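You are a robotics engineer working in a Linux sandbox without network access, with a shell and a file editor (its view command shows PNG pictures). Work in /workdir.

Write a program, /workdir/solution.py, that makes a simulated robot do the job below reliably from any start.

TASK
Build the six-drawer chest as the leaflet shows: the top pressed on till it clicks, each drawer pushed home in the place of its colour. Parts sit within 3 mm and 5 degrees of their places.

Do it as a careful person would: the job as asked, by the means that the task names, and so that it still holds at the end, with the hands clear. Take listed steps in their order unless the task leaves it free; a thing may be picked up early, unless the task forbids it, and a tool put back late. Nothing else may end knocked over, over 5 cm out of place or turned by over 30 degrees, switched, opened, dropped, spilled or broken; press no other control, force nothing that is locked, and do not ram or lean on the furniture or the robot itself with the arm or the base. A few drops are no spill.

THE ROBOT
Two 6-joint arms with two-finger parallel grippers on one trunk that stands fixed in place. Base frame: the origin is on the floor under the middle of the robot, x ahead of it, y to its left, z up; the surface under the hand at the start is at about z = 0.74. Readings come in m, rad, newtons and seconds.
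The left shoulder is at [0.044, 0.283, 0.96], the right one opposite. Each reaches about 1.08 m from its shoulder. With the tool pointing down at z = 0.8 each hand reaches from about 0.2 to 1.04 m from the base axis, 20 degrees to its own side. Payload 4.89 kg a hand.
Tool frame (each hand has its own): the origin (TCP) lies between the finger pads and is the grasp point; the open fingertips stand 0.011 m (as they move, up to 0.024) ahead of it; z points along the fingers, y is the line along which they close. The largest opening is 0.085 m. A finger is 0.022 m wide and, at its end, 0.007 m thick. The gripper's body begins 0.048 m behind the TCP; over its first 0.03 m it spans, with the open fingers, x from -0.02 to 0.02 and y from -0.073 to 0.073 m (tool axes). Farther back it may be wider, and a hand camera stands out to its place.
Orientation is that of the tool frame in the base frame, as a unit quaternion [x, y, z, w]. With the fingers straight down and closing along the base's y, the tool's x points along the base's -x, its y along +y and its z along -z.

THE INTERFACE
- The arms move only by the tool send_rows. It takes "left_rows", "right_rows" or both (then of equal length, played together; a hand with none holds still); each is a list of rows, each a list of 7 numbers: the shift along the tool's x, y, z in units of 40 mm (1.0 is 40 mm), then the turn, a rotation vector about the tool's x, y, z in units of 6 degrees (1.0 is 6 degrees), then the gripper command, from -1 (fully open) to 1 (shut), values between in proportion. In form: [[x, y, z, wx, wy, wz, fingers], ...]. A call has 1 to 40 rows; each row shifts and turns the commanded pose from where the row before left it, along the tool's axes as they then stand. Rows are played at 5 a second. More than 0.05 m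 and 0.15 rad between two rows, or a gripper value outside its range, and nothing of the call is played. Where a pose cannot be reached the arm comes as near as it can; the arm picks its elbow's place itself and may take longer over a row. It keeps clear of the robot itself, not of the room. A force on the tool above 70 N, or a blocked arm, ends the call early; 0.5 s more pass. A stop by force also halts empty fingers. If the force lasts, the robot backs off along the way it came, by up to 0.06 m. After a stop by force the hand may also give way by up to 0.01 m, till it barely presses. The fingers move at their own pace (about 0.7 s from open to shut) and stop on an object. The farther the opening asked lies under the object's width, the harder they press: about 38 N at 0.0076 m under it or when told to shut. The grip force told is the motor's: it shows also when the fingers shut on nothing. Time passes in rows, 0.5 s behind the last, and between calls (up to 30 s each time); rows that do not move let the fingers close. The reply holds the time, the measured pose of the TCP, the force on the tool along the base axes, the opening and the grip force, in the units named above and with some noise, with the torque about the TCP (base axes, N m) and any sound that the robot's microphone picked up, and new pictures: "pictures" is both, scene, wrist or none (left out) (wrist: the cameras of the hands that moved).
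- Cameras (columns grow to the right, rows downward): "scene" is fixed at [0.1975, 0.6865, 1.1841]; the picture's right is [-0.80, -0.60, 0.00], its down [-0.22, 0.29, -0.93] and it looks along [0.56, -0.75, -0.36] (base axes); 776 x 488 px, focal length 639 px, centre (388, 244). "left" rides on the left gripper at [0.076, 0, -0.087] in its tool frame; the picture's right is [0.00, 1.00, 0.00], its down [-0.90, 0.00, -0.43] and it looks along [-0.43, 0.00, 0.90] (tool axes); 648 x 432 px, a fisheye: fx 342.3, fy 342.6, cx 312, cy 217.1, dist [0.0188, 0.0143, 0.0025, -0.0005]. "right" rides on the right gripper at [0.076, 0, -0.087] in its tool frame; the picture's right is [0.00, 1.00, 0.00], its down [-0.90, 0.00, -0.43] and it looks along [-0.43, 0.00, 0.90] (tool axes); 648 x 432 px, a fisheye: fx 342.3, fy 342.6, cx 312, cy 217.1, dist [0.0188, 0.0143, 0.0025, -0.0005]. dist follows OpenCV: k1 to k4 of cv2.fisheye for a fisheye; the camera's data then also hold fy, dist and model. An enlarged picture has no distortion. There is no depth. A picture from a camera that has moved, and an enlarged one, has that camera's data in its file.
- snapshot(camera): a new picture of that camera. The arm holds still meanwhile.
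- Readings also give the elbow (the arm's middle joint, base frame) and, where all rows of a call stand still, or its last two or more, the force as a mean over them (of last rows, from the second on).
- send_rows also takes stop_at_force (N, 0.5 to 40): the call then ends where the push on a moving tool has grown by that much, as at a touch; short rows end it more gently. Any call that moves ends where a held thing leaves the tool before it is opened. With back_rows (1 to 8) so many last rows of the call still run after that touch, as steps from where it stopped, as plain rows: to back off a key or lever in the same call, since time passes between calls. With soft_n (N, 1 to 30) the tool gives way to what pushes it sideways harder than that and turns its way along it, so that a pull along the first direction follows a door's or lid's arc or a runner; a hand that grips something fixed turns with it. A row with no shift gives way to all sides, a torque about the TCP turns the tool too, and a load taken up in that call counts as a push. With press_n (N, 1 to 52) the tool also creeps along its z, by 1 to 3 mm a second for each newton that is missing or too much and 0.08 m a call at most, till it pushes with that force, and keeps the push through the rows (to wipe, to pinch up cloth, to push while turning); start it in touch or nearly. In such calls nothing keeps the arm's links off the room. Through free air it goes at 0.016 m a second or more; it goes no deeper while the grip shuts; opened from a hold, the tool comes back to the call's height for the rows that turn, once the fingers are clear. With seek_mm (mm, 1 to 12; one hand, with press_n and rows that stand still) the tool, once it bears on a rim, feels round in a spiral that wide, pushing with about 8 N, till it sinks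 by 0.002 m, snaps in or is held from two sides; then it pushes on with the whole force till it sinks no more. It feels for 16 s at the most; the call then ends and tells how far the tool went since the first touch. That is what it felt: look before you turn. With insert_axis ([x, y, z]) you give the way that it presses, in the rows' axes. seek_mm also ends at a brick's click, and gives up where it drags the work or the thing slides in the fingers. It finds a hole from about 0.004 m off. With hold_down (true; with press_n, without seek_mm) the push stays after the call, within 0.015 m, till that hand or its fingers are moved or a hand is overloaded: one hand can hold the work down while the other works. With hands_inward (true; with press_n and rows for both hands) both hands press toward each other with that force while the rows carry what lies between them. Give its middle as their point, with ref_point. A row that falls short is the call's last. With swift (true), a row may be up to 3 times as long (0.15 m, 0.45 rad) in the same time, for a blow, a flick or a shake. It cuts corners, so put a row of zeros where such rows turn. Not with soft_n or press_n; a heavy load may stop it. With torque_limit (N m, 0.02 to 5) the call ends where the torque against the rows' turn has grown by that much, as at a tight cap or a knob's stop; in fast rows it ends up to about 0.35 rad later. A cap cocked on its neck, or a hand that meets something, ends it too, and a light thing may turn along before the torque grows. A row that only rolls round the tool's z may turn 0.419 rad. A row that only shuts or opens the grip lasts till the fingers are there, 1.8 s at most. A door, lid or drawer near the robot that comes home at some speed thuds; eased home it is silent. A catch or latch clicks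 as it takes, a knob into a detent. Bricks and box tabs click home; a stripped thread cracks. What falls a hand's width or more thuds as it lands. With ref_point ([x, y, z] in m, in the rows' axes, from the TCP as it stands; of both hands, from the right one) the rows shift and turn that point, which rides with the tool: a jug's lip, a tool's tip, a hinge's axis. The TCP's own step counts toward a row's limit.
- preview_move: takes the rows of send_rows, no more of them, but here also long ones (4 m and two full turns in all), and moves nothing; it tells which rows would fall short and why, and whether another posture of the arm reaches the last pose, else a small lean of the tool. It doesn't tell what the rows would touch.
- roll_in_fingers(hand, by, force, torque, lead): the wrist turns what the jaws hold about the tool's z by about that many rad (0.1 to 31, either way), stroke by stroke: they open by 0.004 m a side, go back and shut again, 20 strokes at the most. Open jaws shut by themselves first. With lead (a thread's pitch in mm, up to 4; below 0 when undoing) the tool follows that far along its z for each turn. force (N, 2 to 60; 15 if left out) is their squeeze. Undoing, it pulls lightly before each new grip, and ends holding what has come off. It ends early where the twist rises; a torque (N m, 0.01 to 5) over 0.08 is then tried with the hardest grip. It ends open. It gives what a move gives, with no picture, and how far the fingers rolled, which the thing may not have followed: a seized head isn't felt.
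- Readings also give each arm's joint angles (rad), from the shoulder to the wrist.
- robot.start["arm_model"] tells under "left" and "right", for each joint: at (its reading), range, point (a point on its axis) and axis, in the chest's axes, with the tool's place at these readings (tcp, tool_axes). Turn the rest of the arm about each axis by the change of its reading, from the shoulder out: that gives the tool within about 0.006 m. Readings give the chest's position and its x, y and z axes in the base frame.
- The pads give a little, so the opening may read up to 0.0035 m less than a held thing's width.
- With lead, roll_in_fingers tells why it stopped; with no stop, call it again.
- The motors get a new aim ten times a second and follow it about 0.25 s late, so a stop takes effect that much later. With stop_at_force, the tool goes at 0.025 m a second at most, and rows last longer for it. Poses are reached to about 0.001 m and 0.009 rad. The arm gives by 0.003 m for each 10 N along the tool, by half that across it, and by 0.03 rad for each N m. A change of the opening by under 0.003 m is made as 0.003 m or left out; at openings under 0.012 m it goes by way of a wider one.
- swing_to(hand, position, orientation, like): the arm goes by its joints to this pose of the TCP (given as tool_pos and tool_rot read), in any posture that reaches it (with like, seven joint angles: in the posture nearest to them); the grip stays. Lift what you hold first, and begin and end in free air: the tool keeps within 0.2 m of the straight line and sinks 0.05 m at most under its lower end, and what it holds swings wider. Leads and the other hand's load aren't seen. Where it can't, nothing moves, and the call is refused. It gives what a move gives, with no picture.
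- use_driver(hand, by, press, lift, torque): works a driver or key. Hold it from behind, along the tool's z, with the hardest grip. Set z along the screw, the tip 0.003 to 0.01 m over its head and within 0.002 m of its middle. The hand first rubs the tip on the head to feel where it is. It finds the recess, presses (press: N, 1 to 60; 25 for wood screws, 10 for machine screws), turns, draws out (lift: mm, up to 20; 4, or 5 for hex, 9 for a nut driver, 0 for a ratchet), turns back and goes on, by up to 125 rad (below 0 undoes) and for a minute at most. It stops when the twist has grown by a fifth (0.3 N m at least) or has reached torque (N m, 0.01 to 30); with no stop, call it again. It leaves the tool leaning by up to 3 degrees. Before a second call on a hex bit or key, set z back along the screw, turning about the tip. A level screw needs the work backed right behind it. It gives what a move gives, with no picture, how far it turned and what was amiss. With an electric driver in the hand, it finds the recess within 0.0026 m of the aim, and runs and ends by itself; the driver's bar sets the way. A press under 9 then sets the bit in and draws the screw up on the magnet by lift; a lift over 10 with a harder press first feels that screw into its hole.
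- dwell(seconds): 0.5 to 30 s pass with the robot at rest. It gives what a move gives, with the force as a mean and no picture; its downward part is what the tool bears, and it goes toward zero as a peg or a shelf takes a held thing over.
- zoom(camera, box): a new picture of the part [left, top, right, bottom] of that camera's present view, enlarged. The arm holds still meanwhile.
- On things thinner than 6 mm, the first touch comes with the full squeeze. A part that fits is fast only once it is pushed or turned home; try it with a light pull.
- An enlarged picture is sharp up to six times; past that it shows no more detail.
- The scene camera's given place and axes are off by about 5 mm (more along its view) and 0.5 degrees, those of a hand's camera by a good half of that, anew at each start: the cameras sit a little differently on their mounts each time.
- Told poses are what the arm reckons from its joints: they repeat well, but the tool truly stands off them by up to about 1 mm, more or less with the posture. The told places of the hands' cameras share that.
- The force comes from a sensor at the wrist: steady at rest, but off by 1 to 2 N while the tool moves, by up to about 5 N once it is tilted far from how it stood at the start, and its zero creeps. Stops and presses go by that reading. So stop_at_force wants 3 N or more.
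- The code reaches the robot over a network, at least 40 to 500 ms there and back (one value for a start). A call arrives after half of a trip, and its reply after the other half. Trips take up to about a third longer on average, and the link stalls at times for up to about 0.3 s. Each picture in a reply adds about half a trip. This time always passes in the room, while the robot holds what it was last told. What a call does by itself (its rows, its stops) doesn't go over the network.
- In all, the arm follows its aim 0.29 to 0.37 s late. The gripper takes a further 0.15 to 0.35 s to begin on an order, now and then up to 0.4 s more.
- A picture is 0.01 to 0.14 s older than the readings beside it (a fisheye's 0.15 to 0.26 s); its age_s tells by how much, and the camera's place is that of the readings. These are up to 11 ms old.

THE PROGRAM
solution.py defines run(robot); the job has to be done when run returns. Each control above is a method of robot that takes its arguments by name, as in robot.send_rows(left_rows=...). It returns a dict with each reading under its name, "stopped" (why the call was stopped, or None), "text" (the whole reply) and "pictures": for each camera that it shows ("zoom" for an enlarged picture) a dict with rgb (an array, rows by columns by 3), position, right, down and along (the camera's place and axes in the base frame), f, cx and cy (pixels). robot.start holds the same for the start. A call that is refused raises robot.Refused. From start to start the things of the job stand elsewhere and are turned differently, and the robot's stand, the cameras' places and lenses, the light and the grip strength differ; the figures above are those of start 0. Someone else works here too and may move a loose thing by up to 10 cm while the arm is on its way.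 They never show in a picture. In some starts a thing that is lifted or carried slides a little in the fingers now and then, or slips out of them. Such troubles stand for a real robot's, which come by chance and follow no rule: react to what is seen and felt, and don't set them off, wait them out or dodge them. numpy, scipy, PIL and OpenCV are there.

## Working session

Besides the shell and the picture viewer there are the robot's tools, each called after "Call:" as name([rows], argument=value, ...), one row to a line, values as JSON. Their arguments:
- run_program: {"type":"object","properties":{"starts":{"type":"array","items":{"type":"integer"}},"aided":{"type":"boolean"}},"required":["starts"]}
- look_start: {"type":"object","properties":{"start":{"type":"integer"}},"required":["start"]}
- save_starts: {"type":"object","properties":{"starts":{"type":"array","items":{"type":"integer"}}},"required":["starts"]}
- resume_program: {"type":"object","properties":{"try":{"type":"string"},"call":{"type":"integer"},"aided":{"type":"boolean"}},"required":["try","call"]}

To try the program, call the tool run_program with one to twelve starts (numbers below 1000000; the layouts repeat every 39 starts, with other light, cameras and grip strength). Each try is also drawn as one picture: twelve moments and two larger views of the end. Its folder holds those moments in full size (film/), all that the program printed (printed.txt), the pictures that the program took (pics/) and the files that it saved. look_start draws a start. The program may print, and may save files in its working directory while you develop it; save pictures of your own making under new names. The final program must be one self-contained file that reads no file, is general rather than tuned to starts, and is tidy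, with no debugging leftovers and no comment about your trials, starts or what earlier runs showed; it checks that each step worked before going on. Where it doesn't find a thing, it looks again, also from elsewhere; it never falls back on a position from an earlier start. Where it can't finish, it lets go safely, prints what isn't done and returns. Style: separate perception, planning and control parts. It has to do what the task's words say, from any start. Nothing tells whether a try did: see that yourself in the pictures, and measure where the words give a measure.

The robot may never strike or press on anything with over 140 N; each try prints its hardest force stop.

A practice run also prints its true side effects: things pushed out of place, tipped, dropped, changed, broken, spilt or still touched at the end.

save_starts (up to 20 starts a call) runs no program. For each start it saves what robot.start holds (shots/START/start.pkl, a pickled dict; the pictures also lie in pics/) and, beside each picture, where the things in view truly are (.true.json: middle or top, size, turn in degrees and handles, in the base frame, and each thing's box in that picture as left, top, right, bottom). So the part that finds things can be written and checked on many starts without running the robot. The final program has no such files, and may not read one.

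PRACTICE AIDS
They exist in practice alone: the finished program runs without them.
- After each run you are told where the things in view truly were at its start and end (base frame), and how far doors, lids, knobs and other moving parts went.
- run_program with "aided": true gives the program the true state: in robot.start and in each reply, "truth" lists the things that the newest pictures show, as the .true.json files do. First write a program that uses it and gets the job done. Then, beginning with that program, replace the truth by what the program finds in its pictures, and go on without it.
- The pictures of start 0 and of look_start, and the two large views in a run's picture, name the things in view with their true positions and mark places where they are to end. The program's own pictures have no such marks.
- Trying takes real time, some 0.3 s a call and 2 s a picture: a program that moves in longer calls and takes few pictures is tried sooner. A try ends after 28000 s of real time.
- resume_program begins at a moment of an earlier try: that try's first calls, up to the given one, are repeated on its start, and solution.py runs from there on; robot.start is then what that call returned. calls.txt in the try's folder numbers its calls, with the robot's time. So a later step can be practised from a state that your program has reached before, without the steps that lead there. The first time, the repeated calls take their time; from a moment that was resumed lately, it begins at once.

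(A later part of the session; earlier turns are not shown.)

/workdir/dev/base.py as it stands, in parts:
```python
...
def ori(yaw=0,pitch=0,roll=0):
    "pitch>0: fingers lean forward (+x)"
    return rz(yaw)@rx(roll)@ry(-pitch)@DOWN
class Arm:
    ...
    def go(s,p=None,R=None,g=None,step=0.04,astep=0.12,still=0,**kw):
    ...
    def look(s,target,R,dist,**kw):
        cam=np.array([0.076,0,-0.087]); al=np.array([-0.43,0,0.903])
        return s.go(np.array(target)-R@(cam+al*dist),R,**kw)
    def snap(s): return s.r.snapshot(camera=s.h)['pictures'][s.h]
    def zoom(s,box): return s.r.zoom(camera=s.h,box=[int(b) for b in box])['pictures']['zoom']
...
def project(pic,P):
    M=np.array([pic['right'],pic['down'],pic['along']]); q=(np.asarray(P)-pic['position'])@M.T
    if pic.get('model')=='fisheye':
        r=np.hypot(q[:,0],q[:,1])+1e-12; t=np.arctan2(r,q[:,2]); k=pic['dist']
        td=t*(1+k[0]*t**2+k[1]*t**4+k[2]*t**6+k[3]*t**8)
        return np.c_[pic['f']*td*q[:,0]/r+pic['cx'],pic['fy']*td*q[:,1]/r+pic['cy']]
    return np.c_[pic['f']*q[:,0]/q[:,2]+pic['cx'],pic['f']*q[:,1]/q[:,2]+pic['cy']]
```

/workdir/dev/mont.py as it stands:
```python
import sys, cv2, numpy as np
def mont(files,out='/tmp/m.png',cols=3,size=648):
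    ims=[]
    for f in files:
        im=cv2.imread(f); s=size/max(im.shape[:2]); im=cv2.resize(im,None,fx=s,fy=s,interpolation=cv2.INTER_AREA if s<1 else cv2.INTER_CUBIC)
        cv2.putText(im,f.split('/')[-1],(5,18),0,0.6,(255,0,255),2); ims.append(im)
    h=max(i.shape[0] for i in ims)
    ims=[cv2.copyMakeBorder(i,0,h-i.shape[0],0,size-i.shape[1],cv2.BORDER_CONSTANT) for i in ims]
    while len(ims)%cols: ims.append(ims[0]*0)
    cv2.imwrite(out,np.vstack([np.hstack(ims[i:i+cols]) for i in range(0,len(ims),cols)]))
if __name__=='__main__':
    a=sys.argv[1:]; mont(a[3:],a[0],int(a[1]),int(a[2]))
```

View /tmp/m.png

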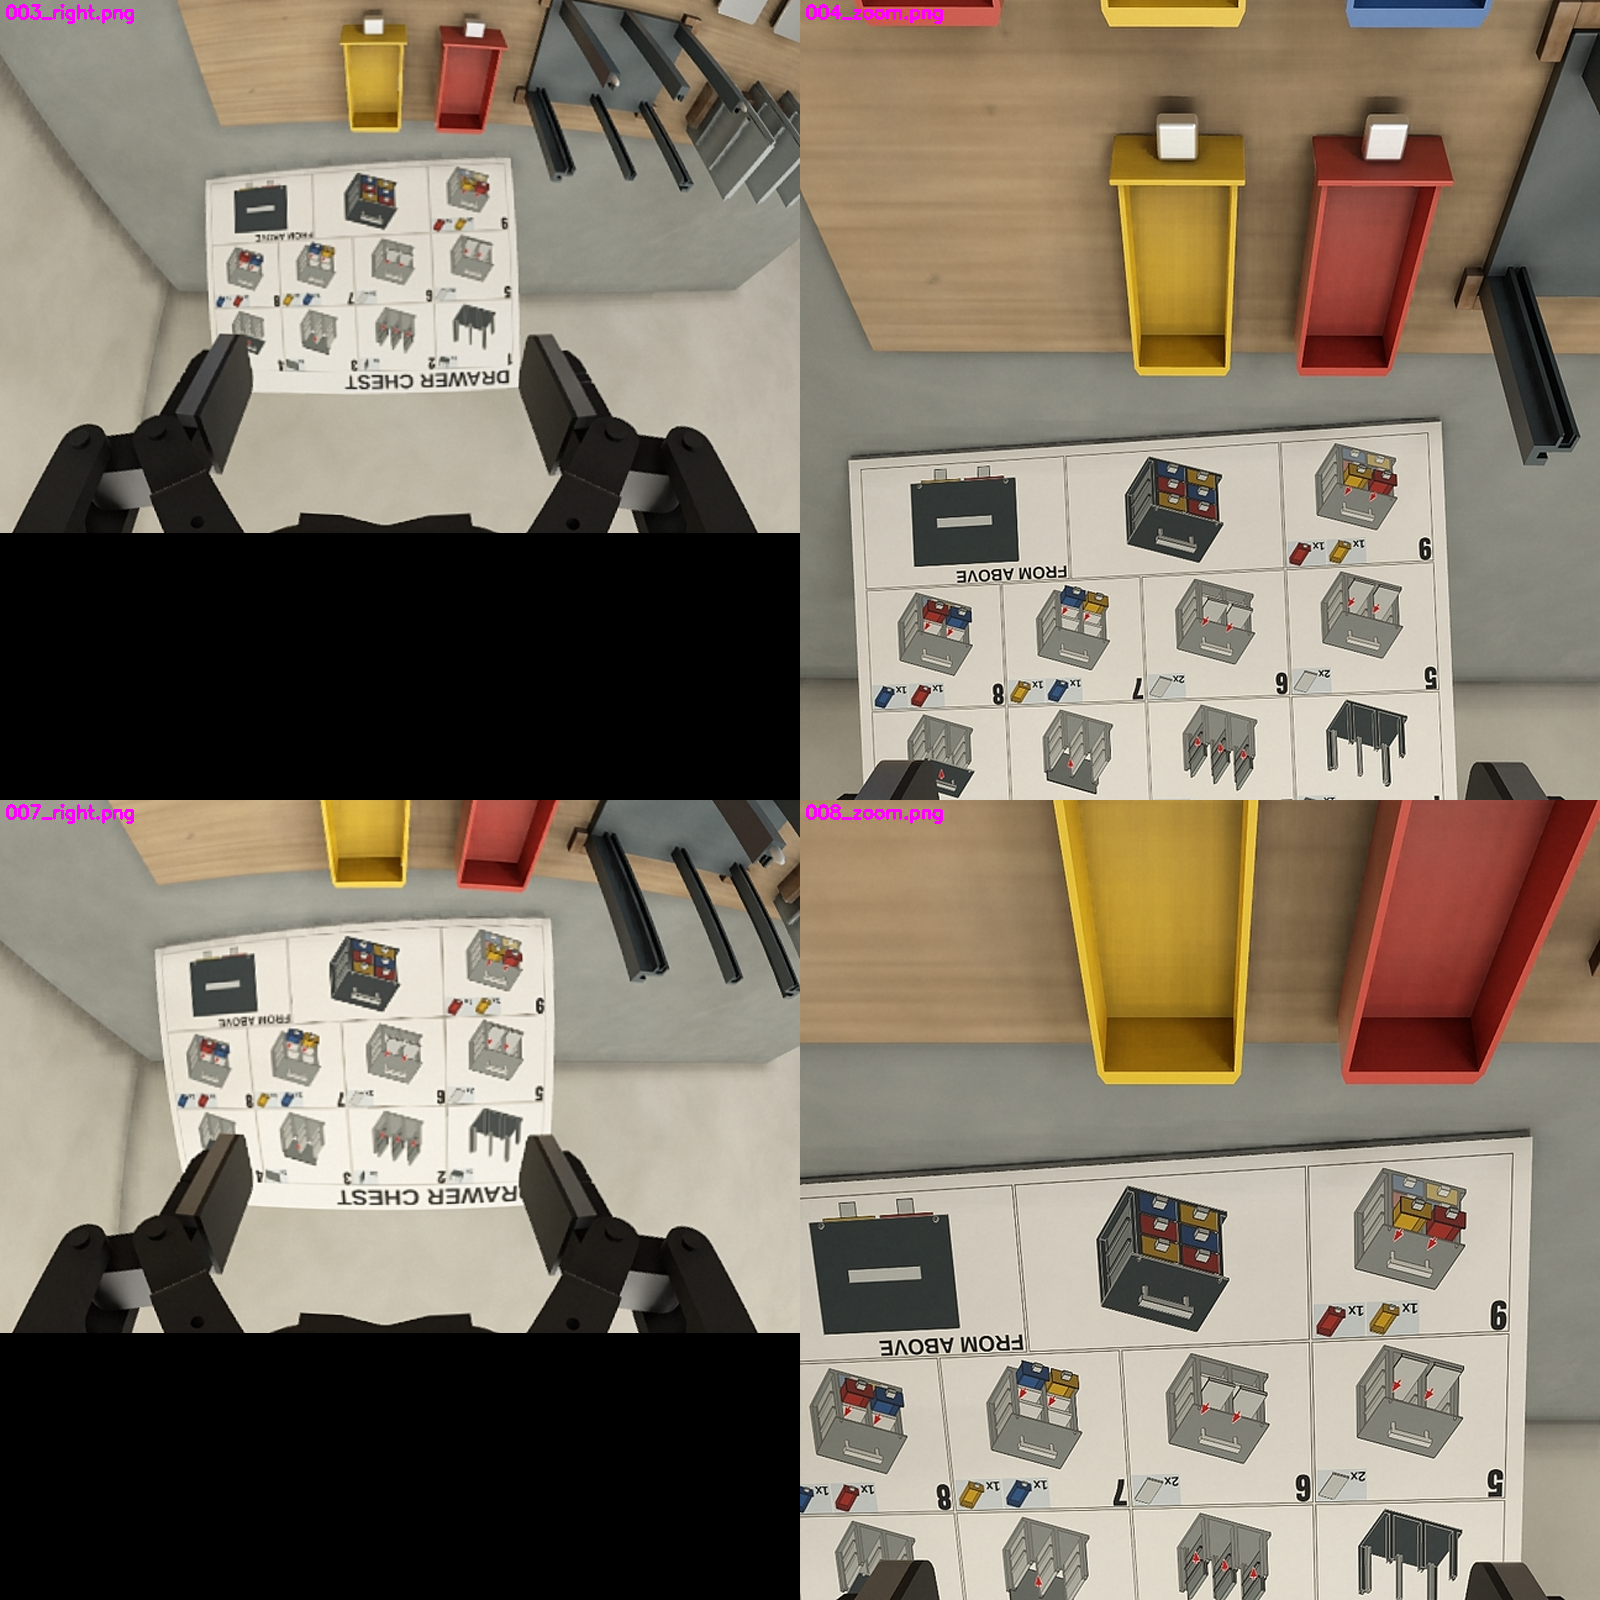

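View /tmp/m2.png

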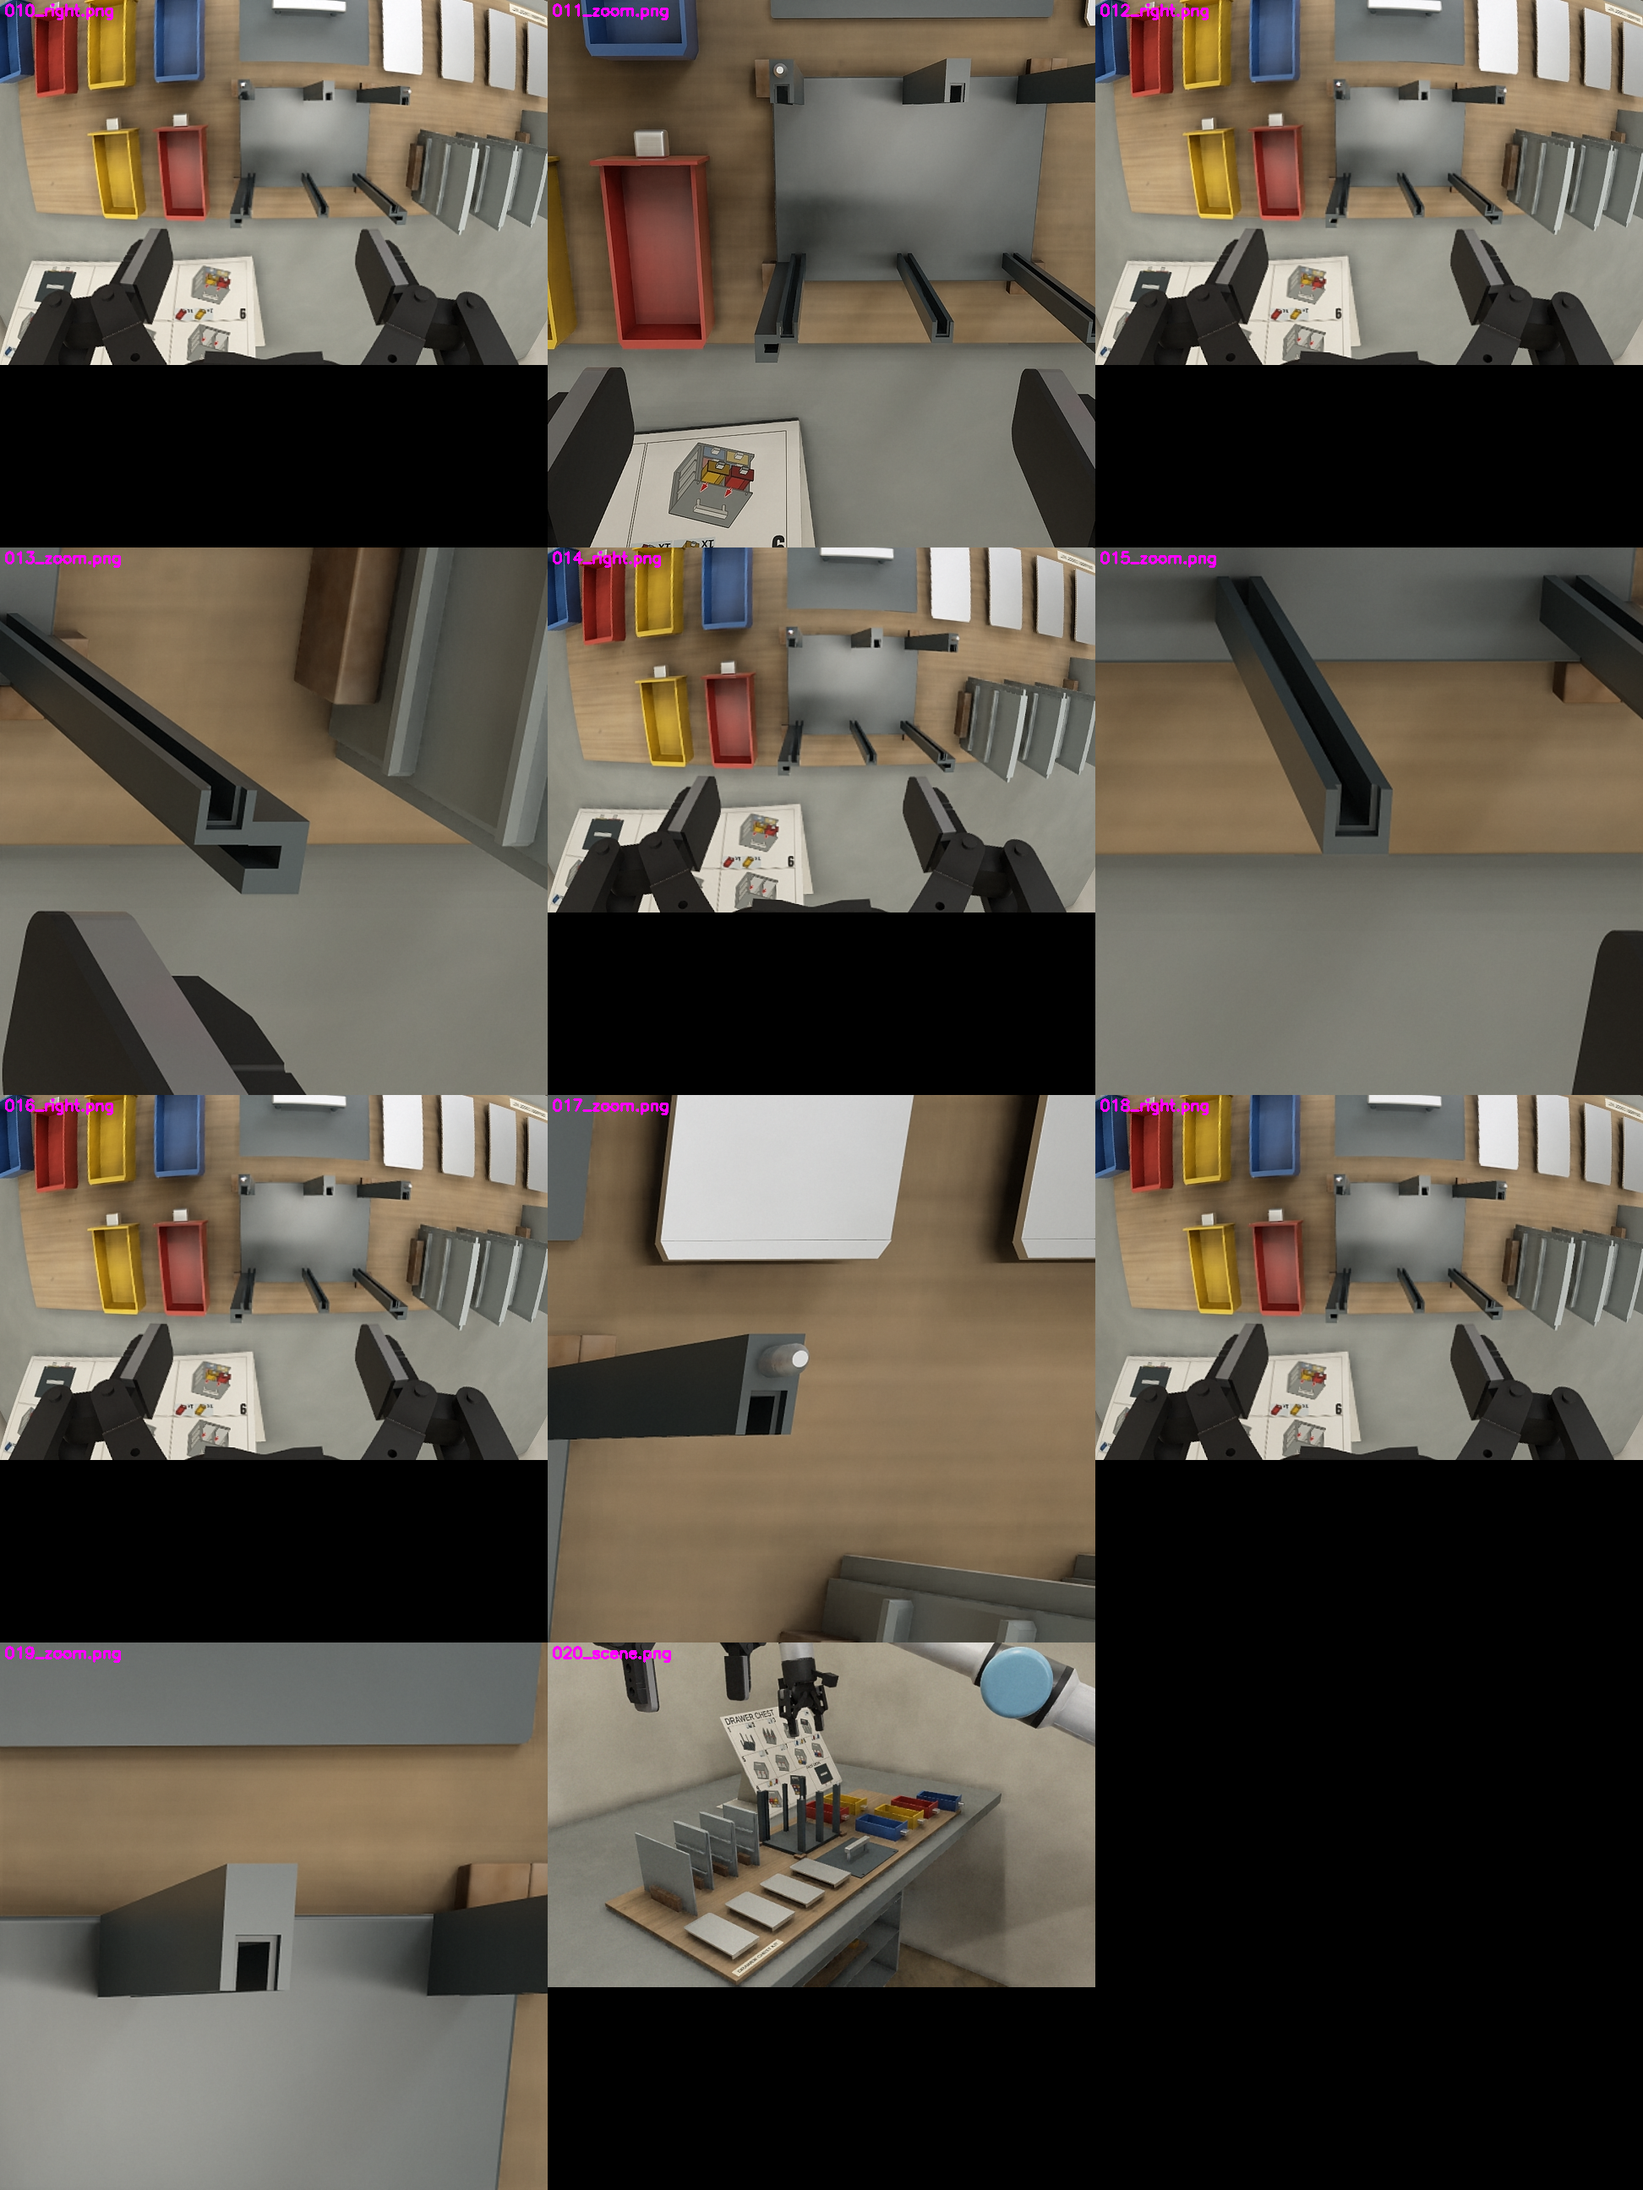

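```bash
cd /workdir; cat >> dev/base.py <<'EOF'
def zbox(pic,P,w):
    u,v=project(pic,np.array([P]))[0]; return [u-w/2,v-w/2,u+w/2,v+w/2]
def zs(A,pts):
    pic=A.snap()
    for P,w in pts:
        try: A.zoom(zbox(pic,P,w))
        except Exception as e: print('zoom',e)
EOF
cat > dev/e2.py <<'EOF'
def run(robot):
    L=Arm(robot,'left'); R=Arm(robot,'right')
    F=np.array([0.816,-0.07,0.752])
    L.go([0.5,0.45,1.15])
    # frame from several sides
    for yaw,pit,d in ((0,5,0.3),(50,15,0.28),(-40,10,0.28),(0,40,0.3)):
        R.look(F+[0,0,0.1],ori(yaw,pit),d,still=2)
        zs(R,[(F+[0,0,0.08],260),(F+[-0.055,-0.07,0.125],80),(F+[0.05,-0.07,0.125],80),(F+[0.05,0.07,0.125],80),(F+[-0.055,0.07,0.125],80),(F+[-0.06,-0.07,0.005],80)])
    # top
    T=np.array([0.661,-0.07,0.76])
    for yaw,pit,d in ((0,-20,0.25),(70,20,0.22)):
        R.go([0.65,-0.12,1.0])
        R.look(T,ori(yaw,pit),d,still=2)
        zs(R,[(T,260),(T+[-0.055,0.07,0],80)])
    # drawer
    D=np.array([0.679,-0.22,0.77])
    for yaw,pit,d in ((0,-20,0.25),(0,35,0.25),(-70,20,0.22)):
        R.go([0.65,-0.22,1.0])
        R.look(D,ori(yaw,pit),d,still=2)
        zs(R,[(D,220),(D+[-0.055,0,0],110),(D+[0.055,0,0],110)])
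    R.go([0.5,-0.4,1.1],ori())
    U=np.array([0.85,0.09,0.83])
    for yaw,pit,d in ((0,0,0.25),(-60,15,0.25),(0,40,0.25)):
        L.go([0.7,0.15,1.05])
        L.look(U+[0,0.1,0],ori(yaw,pit),d,still=2)
        zs(L,[(U+[0,0.1,0],330),(U+[0,0.124,0],180),(U+[-0.05,0.124,0.03],80),(U+[0.05,0.124,0.03],80)])
    S=np.array([0.672,0.31,0.765])
    for yaw,pit,d in ((0,-20,0.22),(-70,35,0.25),(0,40,0.25)):
        L.go([0.65,0.3,1.0])
        L.look(S,ori(yaw,pit),d,still=2)
        zs(L,[(S,220),(S+[-0.055,0.0,0],110),(S+[0.055,0,0],110)])
    L.go([0.55,0.4,1.1],ori())
EOF
cat dev/base.py dev/e2.py > solution.py
cat > dev/kin.py <<'EOF'
import numpy as np, pickle
from scipy.spatial.transform import Rotation as Rot
st=pickle.load(open('/workdir/shots/0/start.pkl','rb'))
print([k for k in st])
for s in (0,1,5):
    m=pickle.load(open(f'/workdir/shots/{s}/start.pkl','rb'))['arm_model']['left']
    P=np.array(m['point']);A=np.array(m['axis'])
    n=A[1]
    def inpl(v): return v-n*(v@n)
    print(np.linalg.norm(inpl(P[3]-P[1])),np.linalg.norm(inpl(P[4]-P[3])),(P[5]-P[0])@n,np.linalg.norm(P[6]-P[5]),np.linalg.norm(m['tcp']-P[6]),(m['tcp']-P[5])@np.array(m['tool_axes'])[2])
EOF
python3 dev/kin.py
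```

```text
['stopped', 'text', 'time', 'left_tool_pos', 'left_tool_rot', 'left_ft_force', 'left_ft_torque', 'left_finger_gap', 'left_finger_force', 'left_joint angles', 'left_elbow', 'right_tool_pos', 'right_tool_rot', 'right_ft_force', 'right_ft_torque', 'right_finger_gap', 'right_finger_force', 'right_joint angles', 'right_elbow', 'chest position', 'chest axes', 'pictures', 'arm_model']
0.4250492806547705 0.39196638882933915 -0.13400315 0.1415210938340995 0.14200031690105483 0.24205263
0.42501752585707764 0.39193697865789445 -0.13396505999999997 0.14145310176874878 0.14200003521126325 0.24203992
0.42504968491606326 0.39201250486339617 -0.13398476 0.14136640336374126 0.14210017593233304 0.24205868
```

Call:
run_program(starts=[0], aided=true)

```text
start 0: the program ran to its end; ended at 81 s after 102 calls; force stops 0; side effects: none; picture: runs/004_start0/film.png
truly, at the start (base frame, m): ribbed upright middle [0.85, 0.09, 0.811], turned -90.0 degrees; ribbed upright middle [0.85, 0.152, 0.811], turned -90.0 degrees; ribbed upright middle [0.85, 0.214, 0.811], turned -90.0 degrees; back sheet middle [0.83, 0.291, 0.811], turned 0.0 degrees; chest shelf middle [0.672, 0.052, 0.763], turned -90.0 degrees; chest shelf middle [0.672, 0.138, 0.763], turned -90.0 degrees; chest shelf middle [0.672, 0.224, 0.763], turned -90.0 degrees; chest shelf middle [0.672, 0.31, 0.763], turned -90.0 degrees; small yellow drawer middle [0.849, -0.312, 0.77], turned -90.0 degrees; small blue drawer middle [0.679, -0.22, 0.77], turned -90.0 degrees; small blue drawer middle [0.644, -0.493, 0.77], turned -84.0 degrees; small red drawer middle [0.849, -0.22, 0.77], turned -90.0 degrees; small red drawer middle [0.679, -0.404, 0.77], turned -90.0 degrees; small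 yellow drawer middle [0.679, -0.312, 0.77], turned -90.0 degrees; chest top middle [0.661, -0.07, 0.77], turned -90.0 degrees; chest frame middle [0.816, -0.07, 0.821], turned -90.0 degrees
truly, at the end (base frame, m): ribbed upright middle [0.85, 0.09, 0.811], turned -90.0 degrees; ribbed upright middle [0.85, 0.152, 0.811], turned -90.0 degrees; ribbed upright middle [0.85, 0.214, 0.811], turned -90.0 degrees; back sheet middle [0.83, 0.291, 0.811], turned 0.0 degrees; chest shelf middle [0.672, 0.052, 0.763], turned -90.0 degrees; chest shelf middle [0.672, 0.138, 0.763], turned -90.0 degrees; chest shelf middle [0.672, 0.224, 0.763], turned -90.0 degrees; chest shelf middle [0.672, 0.31, 0.763], turned -90.0 degrees; small yellow drawer middle [0.849, -0.312, 0.77], turned -90.0 degrees; small blue drawer middle [0.679, -0.22, 0.77], turned -90.0 degrees; small blue drawer middle [0.644, -0.493, 0.77], turned -84.0 degrees; small red drawer middle [0.849, -0.22, 0.77], turned -90.0 degrees; small red drawer middle [0.679, -0.404, 0.77], turned -90.0 degrees; small yellow drawer middle [0.679, -0.312, 0.77], turned -90.0 degrees; chest top middle [0.661, -0.07, 0.77], turned -90.0 degrees
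-0.2  0.3  0.6] gap 0.0852 q [0.169, 0.351, 0.0, 2.33, 3.283, 1.665, 0.141]
right at [ 0.6505 -0.2196  1.    ] err [0.5 0.4 0. ] [ 0.03  0.22 -0.11] f [-0.7  0.8  0.2] gap 0.0852 q [0.141, 0.19, 0.0, 2.023, 2.815, 1.649, 0.119]
right at [ 0.6596 -0.1677  0.8687] err [-0.4 -0.   0.1] [ 0.06 -0.    0.11] f [ 0.8 -0.1 -0.1] gap 0.0852 q [0.319, 0.559, 0.0, 1.625, 2.194, 1.918, 1.538]
right at [ 0.5003 -0.3998  1.1006] err [0.3 0.2 0.6] [-0.23 -0.11  0.46] f [ 0.1  0.8 -0.2] gap 0.0852 q [-0.262, -0.168, 0.0, 1.831, 1.667, 1.573, -0.267]
left at [0.6998 0.1502 1.0496] err [-0.2  0.2 -0.4] [0.23 0.11 0.11] f [ 0.2  0.  -0.3] gap 0.0852 q [0.204, 0.469, 0.0, 1.222, 1.689, 1.571, 0.206]
left at [0.8188 0.1904 0.9685] err [ 0.3  0.4 -0.2] [0.   0.11 0.  ] f [0.3 0.3 0. ] gap 0.0852 q [0.124, 0.763, 0.0, 0.953, 1.714, 1.571, 0.126]
left at [0.6998 0.1498 1.0488] err [-0.2 -0.2 -1.2] [ 0.   -0.11  0.11] f [ 0.7  0.2 -0.9] gap 0.0852 q [0.206, 0.469, 0.0, 1.223, 1.695, 1.571, 0.208]
left at [0.8174 0.2469 0.9562] err [ 0.6 -0.6  0.3] [ 0.02 -0.28 -0.13] f [ 0.6 -0.5  0.5] gap 0.0852 q [-0.021, 0.635, 0.0, 1.26, 2.026, 1.342, -1.056]
left at [0.7    0.1501 1.051 ] err [0.  0.1 1. ] [0.16 0.04 0.01] f [ 0.8 -0.6 -0.1] gap 0.0852 q [0.133, 0.363, 0.0, 1.438, 1.967, 1.367, -0.901]
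left at [0.7369 0.1894 0.9158] err [ 0.2 -0.6 -0.2] [-0.39  0.23 -0.26] f [ 1.  -1.9  0.5] gap 0.0852 q [0.176, 0.524, 0.0, 1.878, 3.089, 1.676, 0.138]
left at [0.6492 0.2995 0.9994] err [-0.8 -0.5 -0.6] [-0.11  0.   -0.04] f [ 1.3 -2.2 -0.4] gap 0.0852 q [-0.037, 0.14, 0.0, 2.155, 2.99, 1.538, -0.026]
left at [0.6926 0.3102 0.8769] err [-0.1  0.2  0.6] [0.49 0.04 0.15] f [ 0.2  1.6 -0.3] gap 0.0852 q [-0.031, 0.654, 0.0, 1.332, 1.639, 1.59, -0.024]
left at [0.6503 0.3009 1.    ] err [0.3 0.9 0. ] [ 0.   -0.11 -0.  ] f [-0.2  1.5 -0.8] gap 0.0852 q [-0.019, 0.468, 0.0, 1.302, 1.424, 1.585, -0.014]
left at [0.6355 0.4085 0.8609] err [-0.5 -0.5  0.3] [-0.1   0.32  0.31] f [ 0.6 -0.8  0. ] gap 0.0852 q [-0.471, 0.38, 0.0, 2.011, 2.304, 0.965, -1.714]
left at [0.6493 0.2999 0.9992] err [-0.7 -0.1 -0.8] [0.17 0.06 0.07] f [ 0.5 -0.1 -0.2] gap 0.0852 q [-0.269, 0.188, 0.0, 1.873, 2.117, 0.965, -1.464]
left at [0.5595 0.3102 0.851 ] err [ 0.8  0.2 -0. ] [-0.1 -0.5 -0.4] f [ 1.3 -2.   0.9] gap 0.0852 q [-0.075, 0.4, 0.0, 2.506, 3.611, 1.517, -0.061]
left at [0.551  0.401  1.0989] err [ 1.   1.  -1.1] [-0.11  0.23  0.23] f [ 0.1 -0.4  0.1] gap 0.0852 q [-0.237, -0.037, 0.0, 1.719, 1.677, 1.571, -0.234]
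```

```bash
cd /workdir; ls runs/004_start0/pics/*.png | xargs -n1 basename | tr '\n' ' '; P=runs/004_start0/pics; python3 dev/mont.py /tmp/m.png 4 480 $(ls $P/*zoom.png | sed -n 1,12p)
```

```text
000_left.png 000_right.png 000_scene.png 003_right.png 004_zoom.png 005_zoom.png 006_zoom.png 007_zoom.png 008_zoom.png 009_zoom.png 012_right.png 013_zoom.png 014_zoom.png 015_zoom.png 016_zoom.png 017_zoom.png 018_zoom.png 020_right.png 021_zoom.png 022_zoom.png 024_zoom.png 025_zoom.png 026_zoom.png 027_zoom.png 029_right.png 030_zoom.png 031_zoom.png 032_zoom.png 033_zoom.png 034_zoom.png 035_zoom.png 039_right.png 040_zoom.png 041_zoom.png 045_right.png 046_zoom.png 047_zoom.png 051_right.png 052_zoom.png 053_zoom.png 054_zoom.png 057_right.png 058_zoom.png 059_zoom.png 060_zoom.png 064_right.png 065_zoom.png 066_zoom.png 067_zoom.png 073_left.png 074_zoom.png 075_zoom.png 076_zoom.png 077_zoom.png 080_left.png 082_zoom.png 083_zoom.png 084_zoom.png 085_zoom.png 089_left.png 090_zoom.png 091_zoom.png 092_zoom.png 093_zoom.png 097_left.png 098_zoom.png 099_zoom.png 100_zoom.png 104_left.png 105_zoom.png 106_zoom.png 107_zoom.png 111_left.png 112_zoom.png 113_zoom.png 114_zoom.png 
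```

View /tmp/m.png

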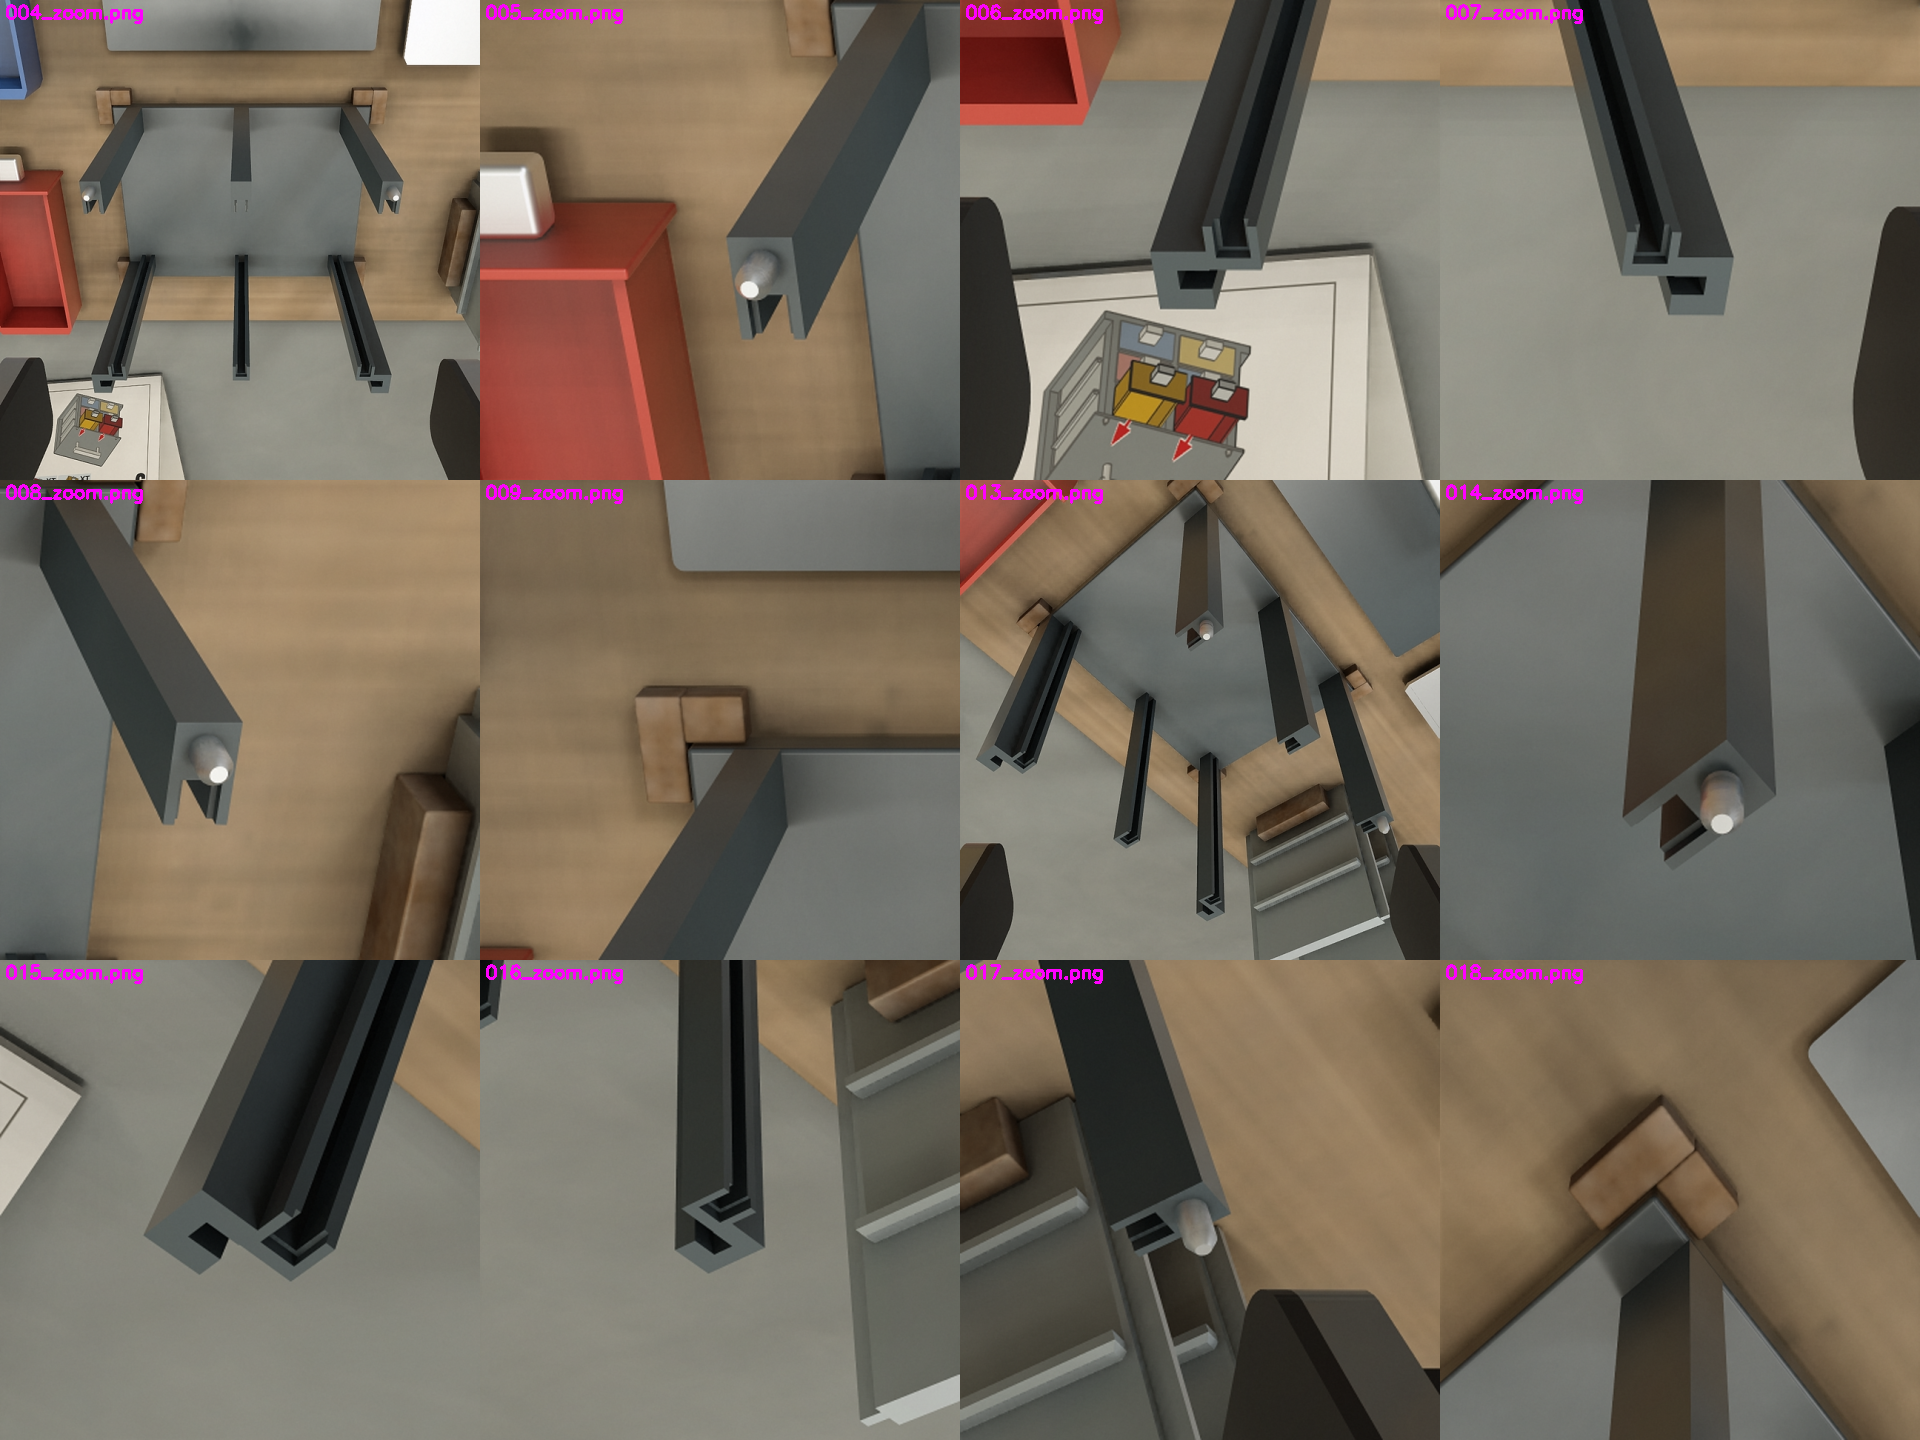

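```bash
cd /workdir; cat > dev/tools.py <<'EOF'
import numpy as np, cv2, json, glob
from scipy.spatial.transform import Rotation as Rot
import sys; sys.path.insert(0,'/workdir/dev')
from base import project
def load(path):
    d=json.load(open(path.replace('.png','.json')))
    d={k:(np.array(v) if isinstance(v,list) else v) for k,v in d.items()}
    d['rgb']=cv2.imread(path)[:,:,::-1].copy(); d['name']=path.split('/')[-1]; return d
def corr(pic,c):
    "apply hand-eye correction c (camera axes: t(3), r(3))"
    M=np.array([pic['right'],pic['down'],pic['along']]).T
    M=Rot.from_matrix(M).as_matrix()
    p=dict(pic); p['position']=pic['position']+M@c[:3]; M=M@Rot.from_rotvec(c[3:]).as_matrix()
    p['right'],p['down'],p['along']=M.T; return p
def rect(pic,O,U,V,ur,vr,ppm=20,grid=5,gamma=0.7):
    "plane O+u*U+v*V, ranges in mm"
    us=np.arange(ur[0]*ppm,ur[1]*ppm)/ppm; vs=np.arange(vr[1]*ppm,vr[0]*ppm,-1)/ppm
    uu,vv=np.meshgrid(us,vs); P=np.array(O)+(uu[...,None]*np.array(U)+vv[...,None]*np.array(V))/1000
    q=(project(pic,P.reshape(-1,3))-0.5).reshape(*uu.shape,2).astype(np.float32)
    im=cv2.remap(pic['rgb'][:,:,::-1],q[...,0],q[...,1],cv2.INTER_CUBIC)
    im=((im/255.)**gamma*255).astype(np.uint8); ov=im.copy()
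    for u in range(int(np.ceil(ur[0]/grid))*grid,ur[1],grid):
        x=int(round((u-ur[0])*ppm)); cv2.line(ov,(x,0),(x,im.shape[0]),(0,255,0),1); cv2.putText(im,str(u),(x+2,12),0,0.4,(255,0,255),1); cv2.putText(ov,str(u),(x+2,12),0,0.4,(255,0,255),1)
    for v in range(int(np.ceil(vr[0]/grid))*grid,vr[1],grid):
        y=int(round((vr[1]-v)*ppm)); cv2.line(ov,(0,y),(im.shape[1],y),(0,255,0),1); cv2.putText(im,str(v),(2,y-2),0,0.4,(255,0,255),1); cv2.putText(ov,str(v),(2,y-2),0,0.4,(255,0,255),1)
    return cv2.addWeighted(im,0.7,ov,0.3,0)
def tile(ims,cols,out='/tmp/m.png'):
    h=max(i.shape[0] for i in ims); w=max(i.shape[1] for i in ims)
    ims=[cv2.copyMakeBorder(i,0,h-i.shape[0]+3,0,w-i.shape[1]+3,cv2.BORDER_CONSTANT) for i in ims]
    while len(ims)%cols: ims.append(ims[0]*0)
    cv2.imwrite(out,np.vstack([np.hstack(ims[i:i+cols]) for i in range(0,len(ims),cols)]))
EOF
cat > /tmp/a.py <<'EOF'
import sys; sys.path.insert(0,'/workdir/dev')
from tools import *
P='/workdir/runs/004_start0/pics/'
O=[0.816,-0.07,0.878]
ims=[]
for n,ur,vr in (('005',(-84,-52),(-70,-38)),('008',(52,84),(-70,-38)),('014',(-84,-52),(-70,-38)),('006',(-84,-52),(36,68)),('007',(52,84),(36,68)),('015',(-84,-52),(36,68))):
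    ims.append(rect(load(P+n+'_zoom.png'),O,[0,1,0],[1,0,0],ur,vr,ppm=15,grid=2))
tile(ims,3)
print(json.load(open(P+'005_zoom.json')))
EOF
python3 /tmp/a.py
```

```text
{'position': [0.6638, -0.0702, 1.111], 'right': [0.0043, 1.0, 0.0014], 'down': [0.8617, -0.0045, 0.5075], 'along': [0.5075, -0.0009, -0.8617], 'f': 2417.3, 'cx': 1015.6, 'cy': 671.1, 'age_s': 0.22}
```

View /tmp/m.png

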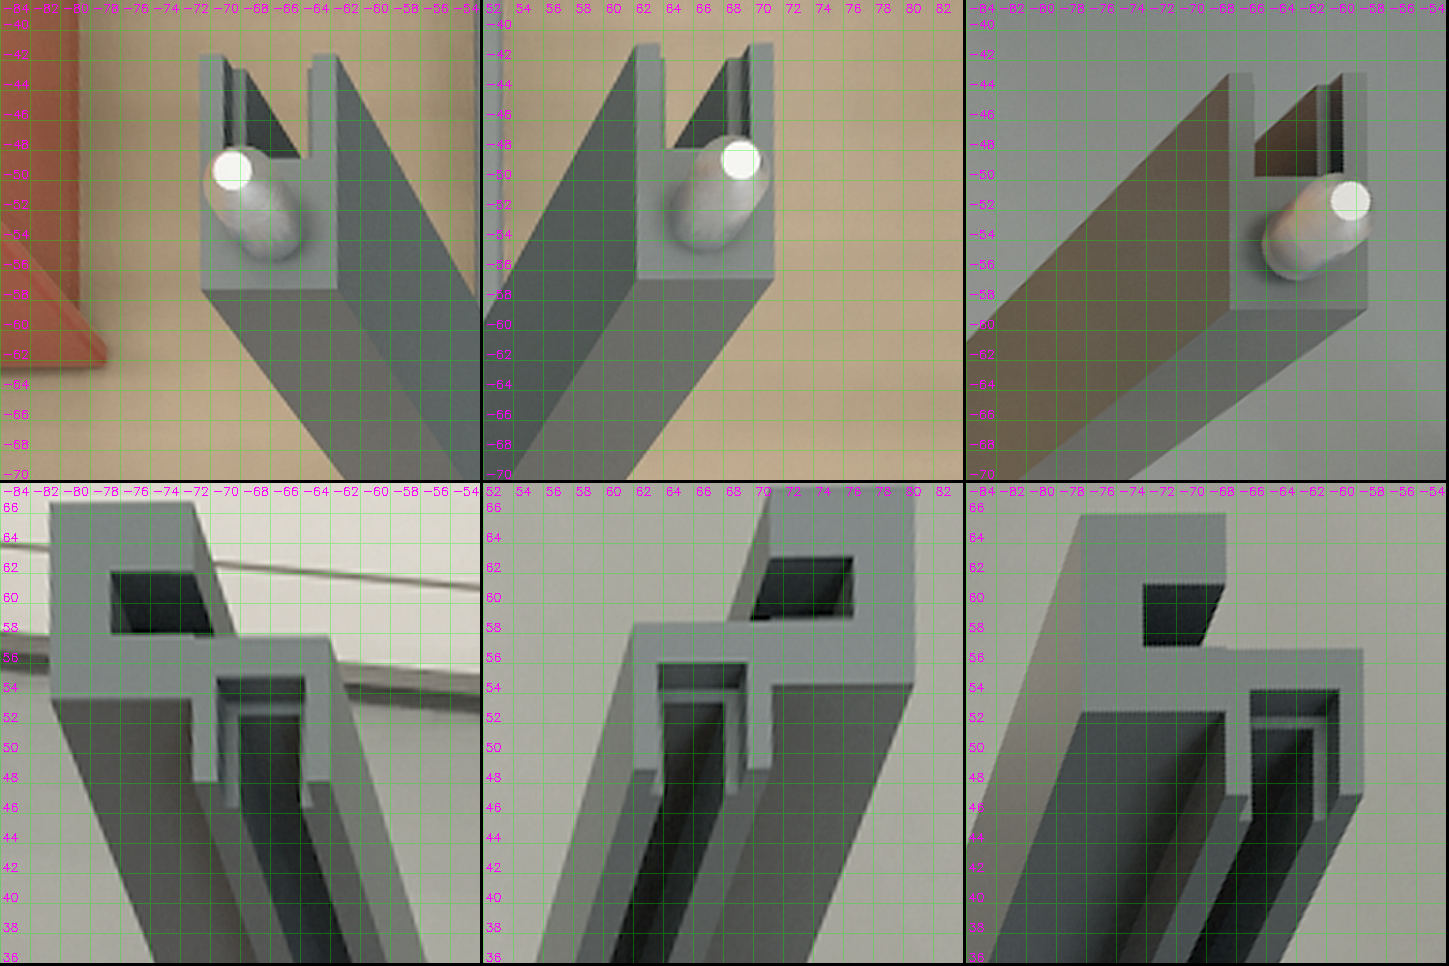

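```bash
cd /workdir; P=runs/004_start0/pics; python3 dev/mont.py /tmp/m.png 4 480 $(for n in 040 041 046 030 052 053 054 058 059 065 066 067; do echo $P/${n}_zoom.png; done);  python3 dev/mont.py /tmp/m2.png 4 480 $(for n in 074 076 077 082 083 091 098 100 105 106 107 113; do echo $P/${n}_zoom.png; done)
```

```text
(no output)
```

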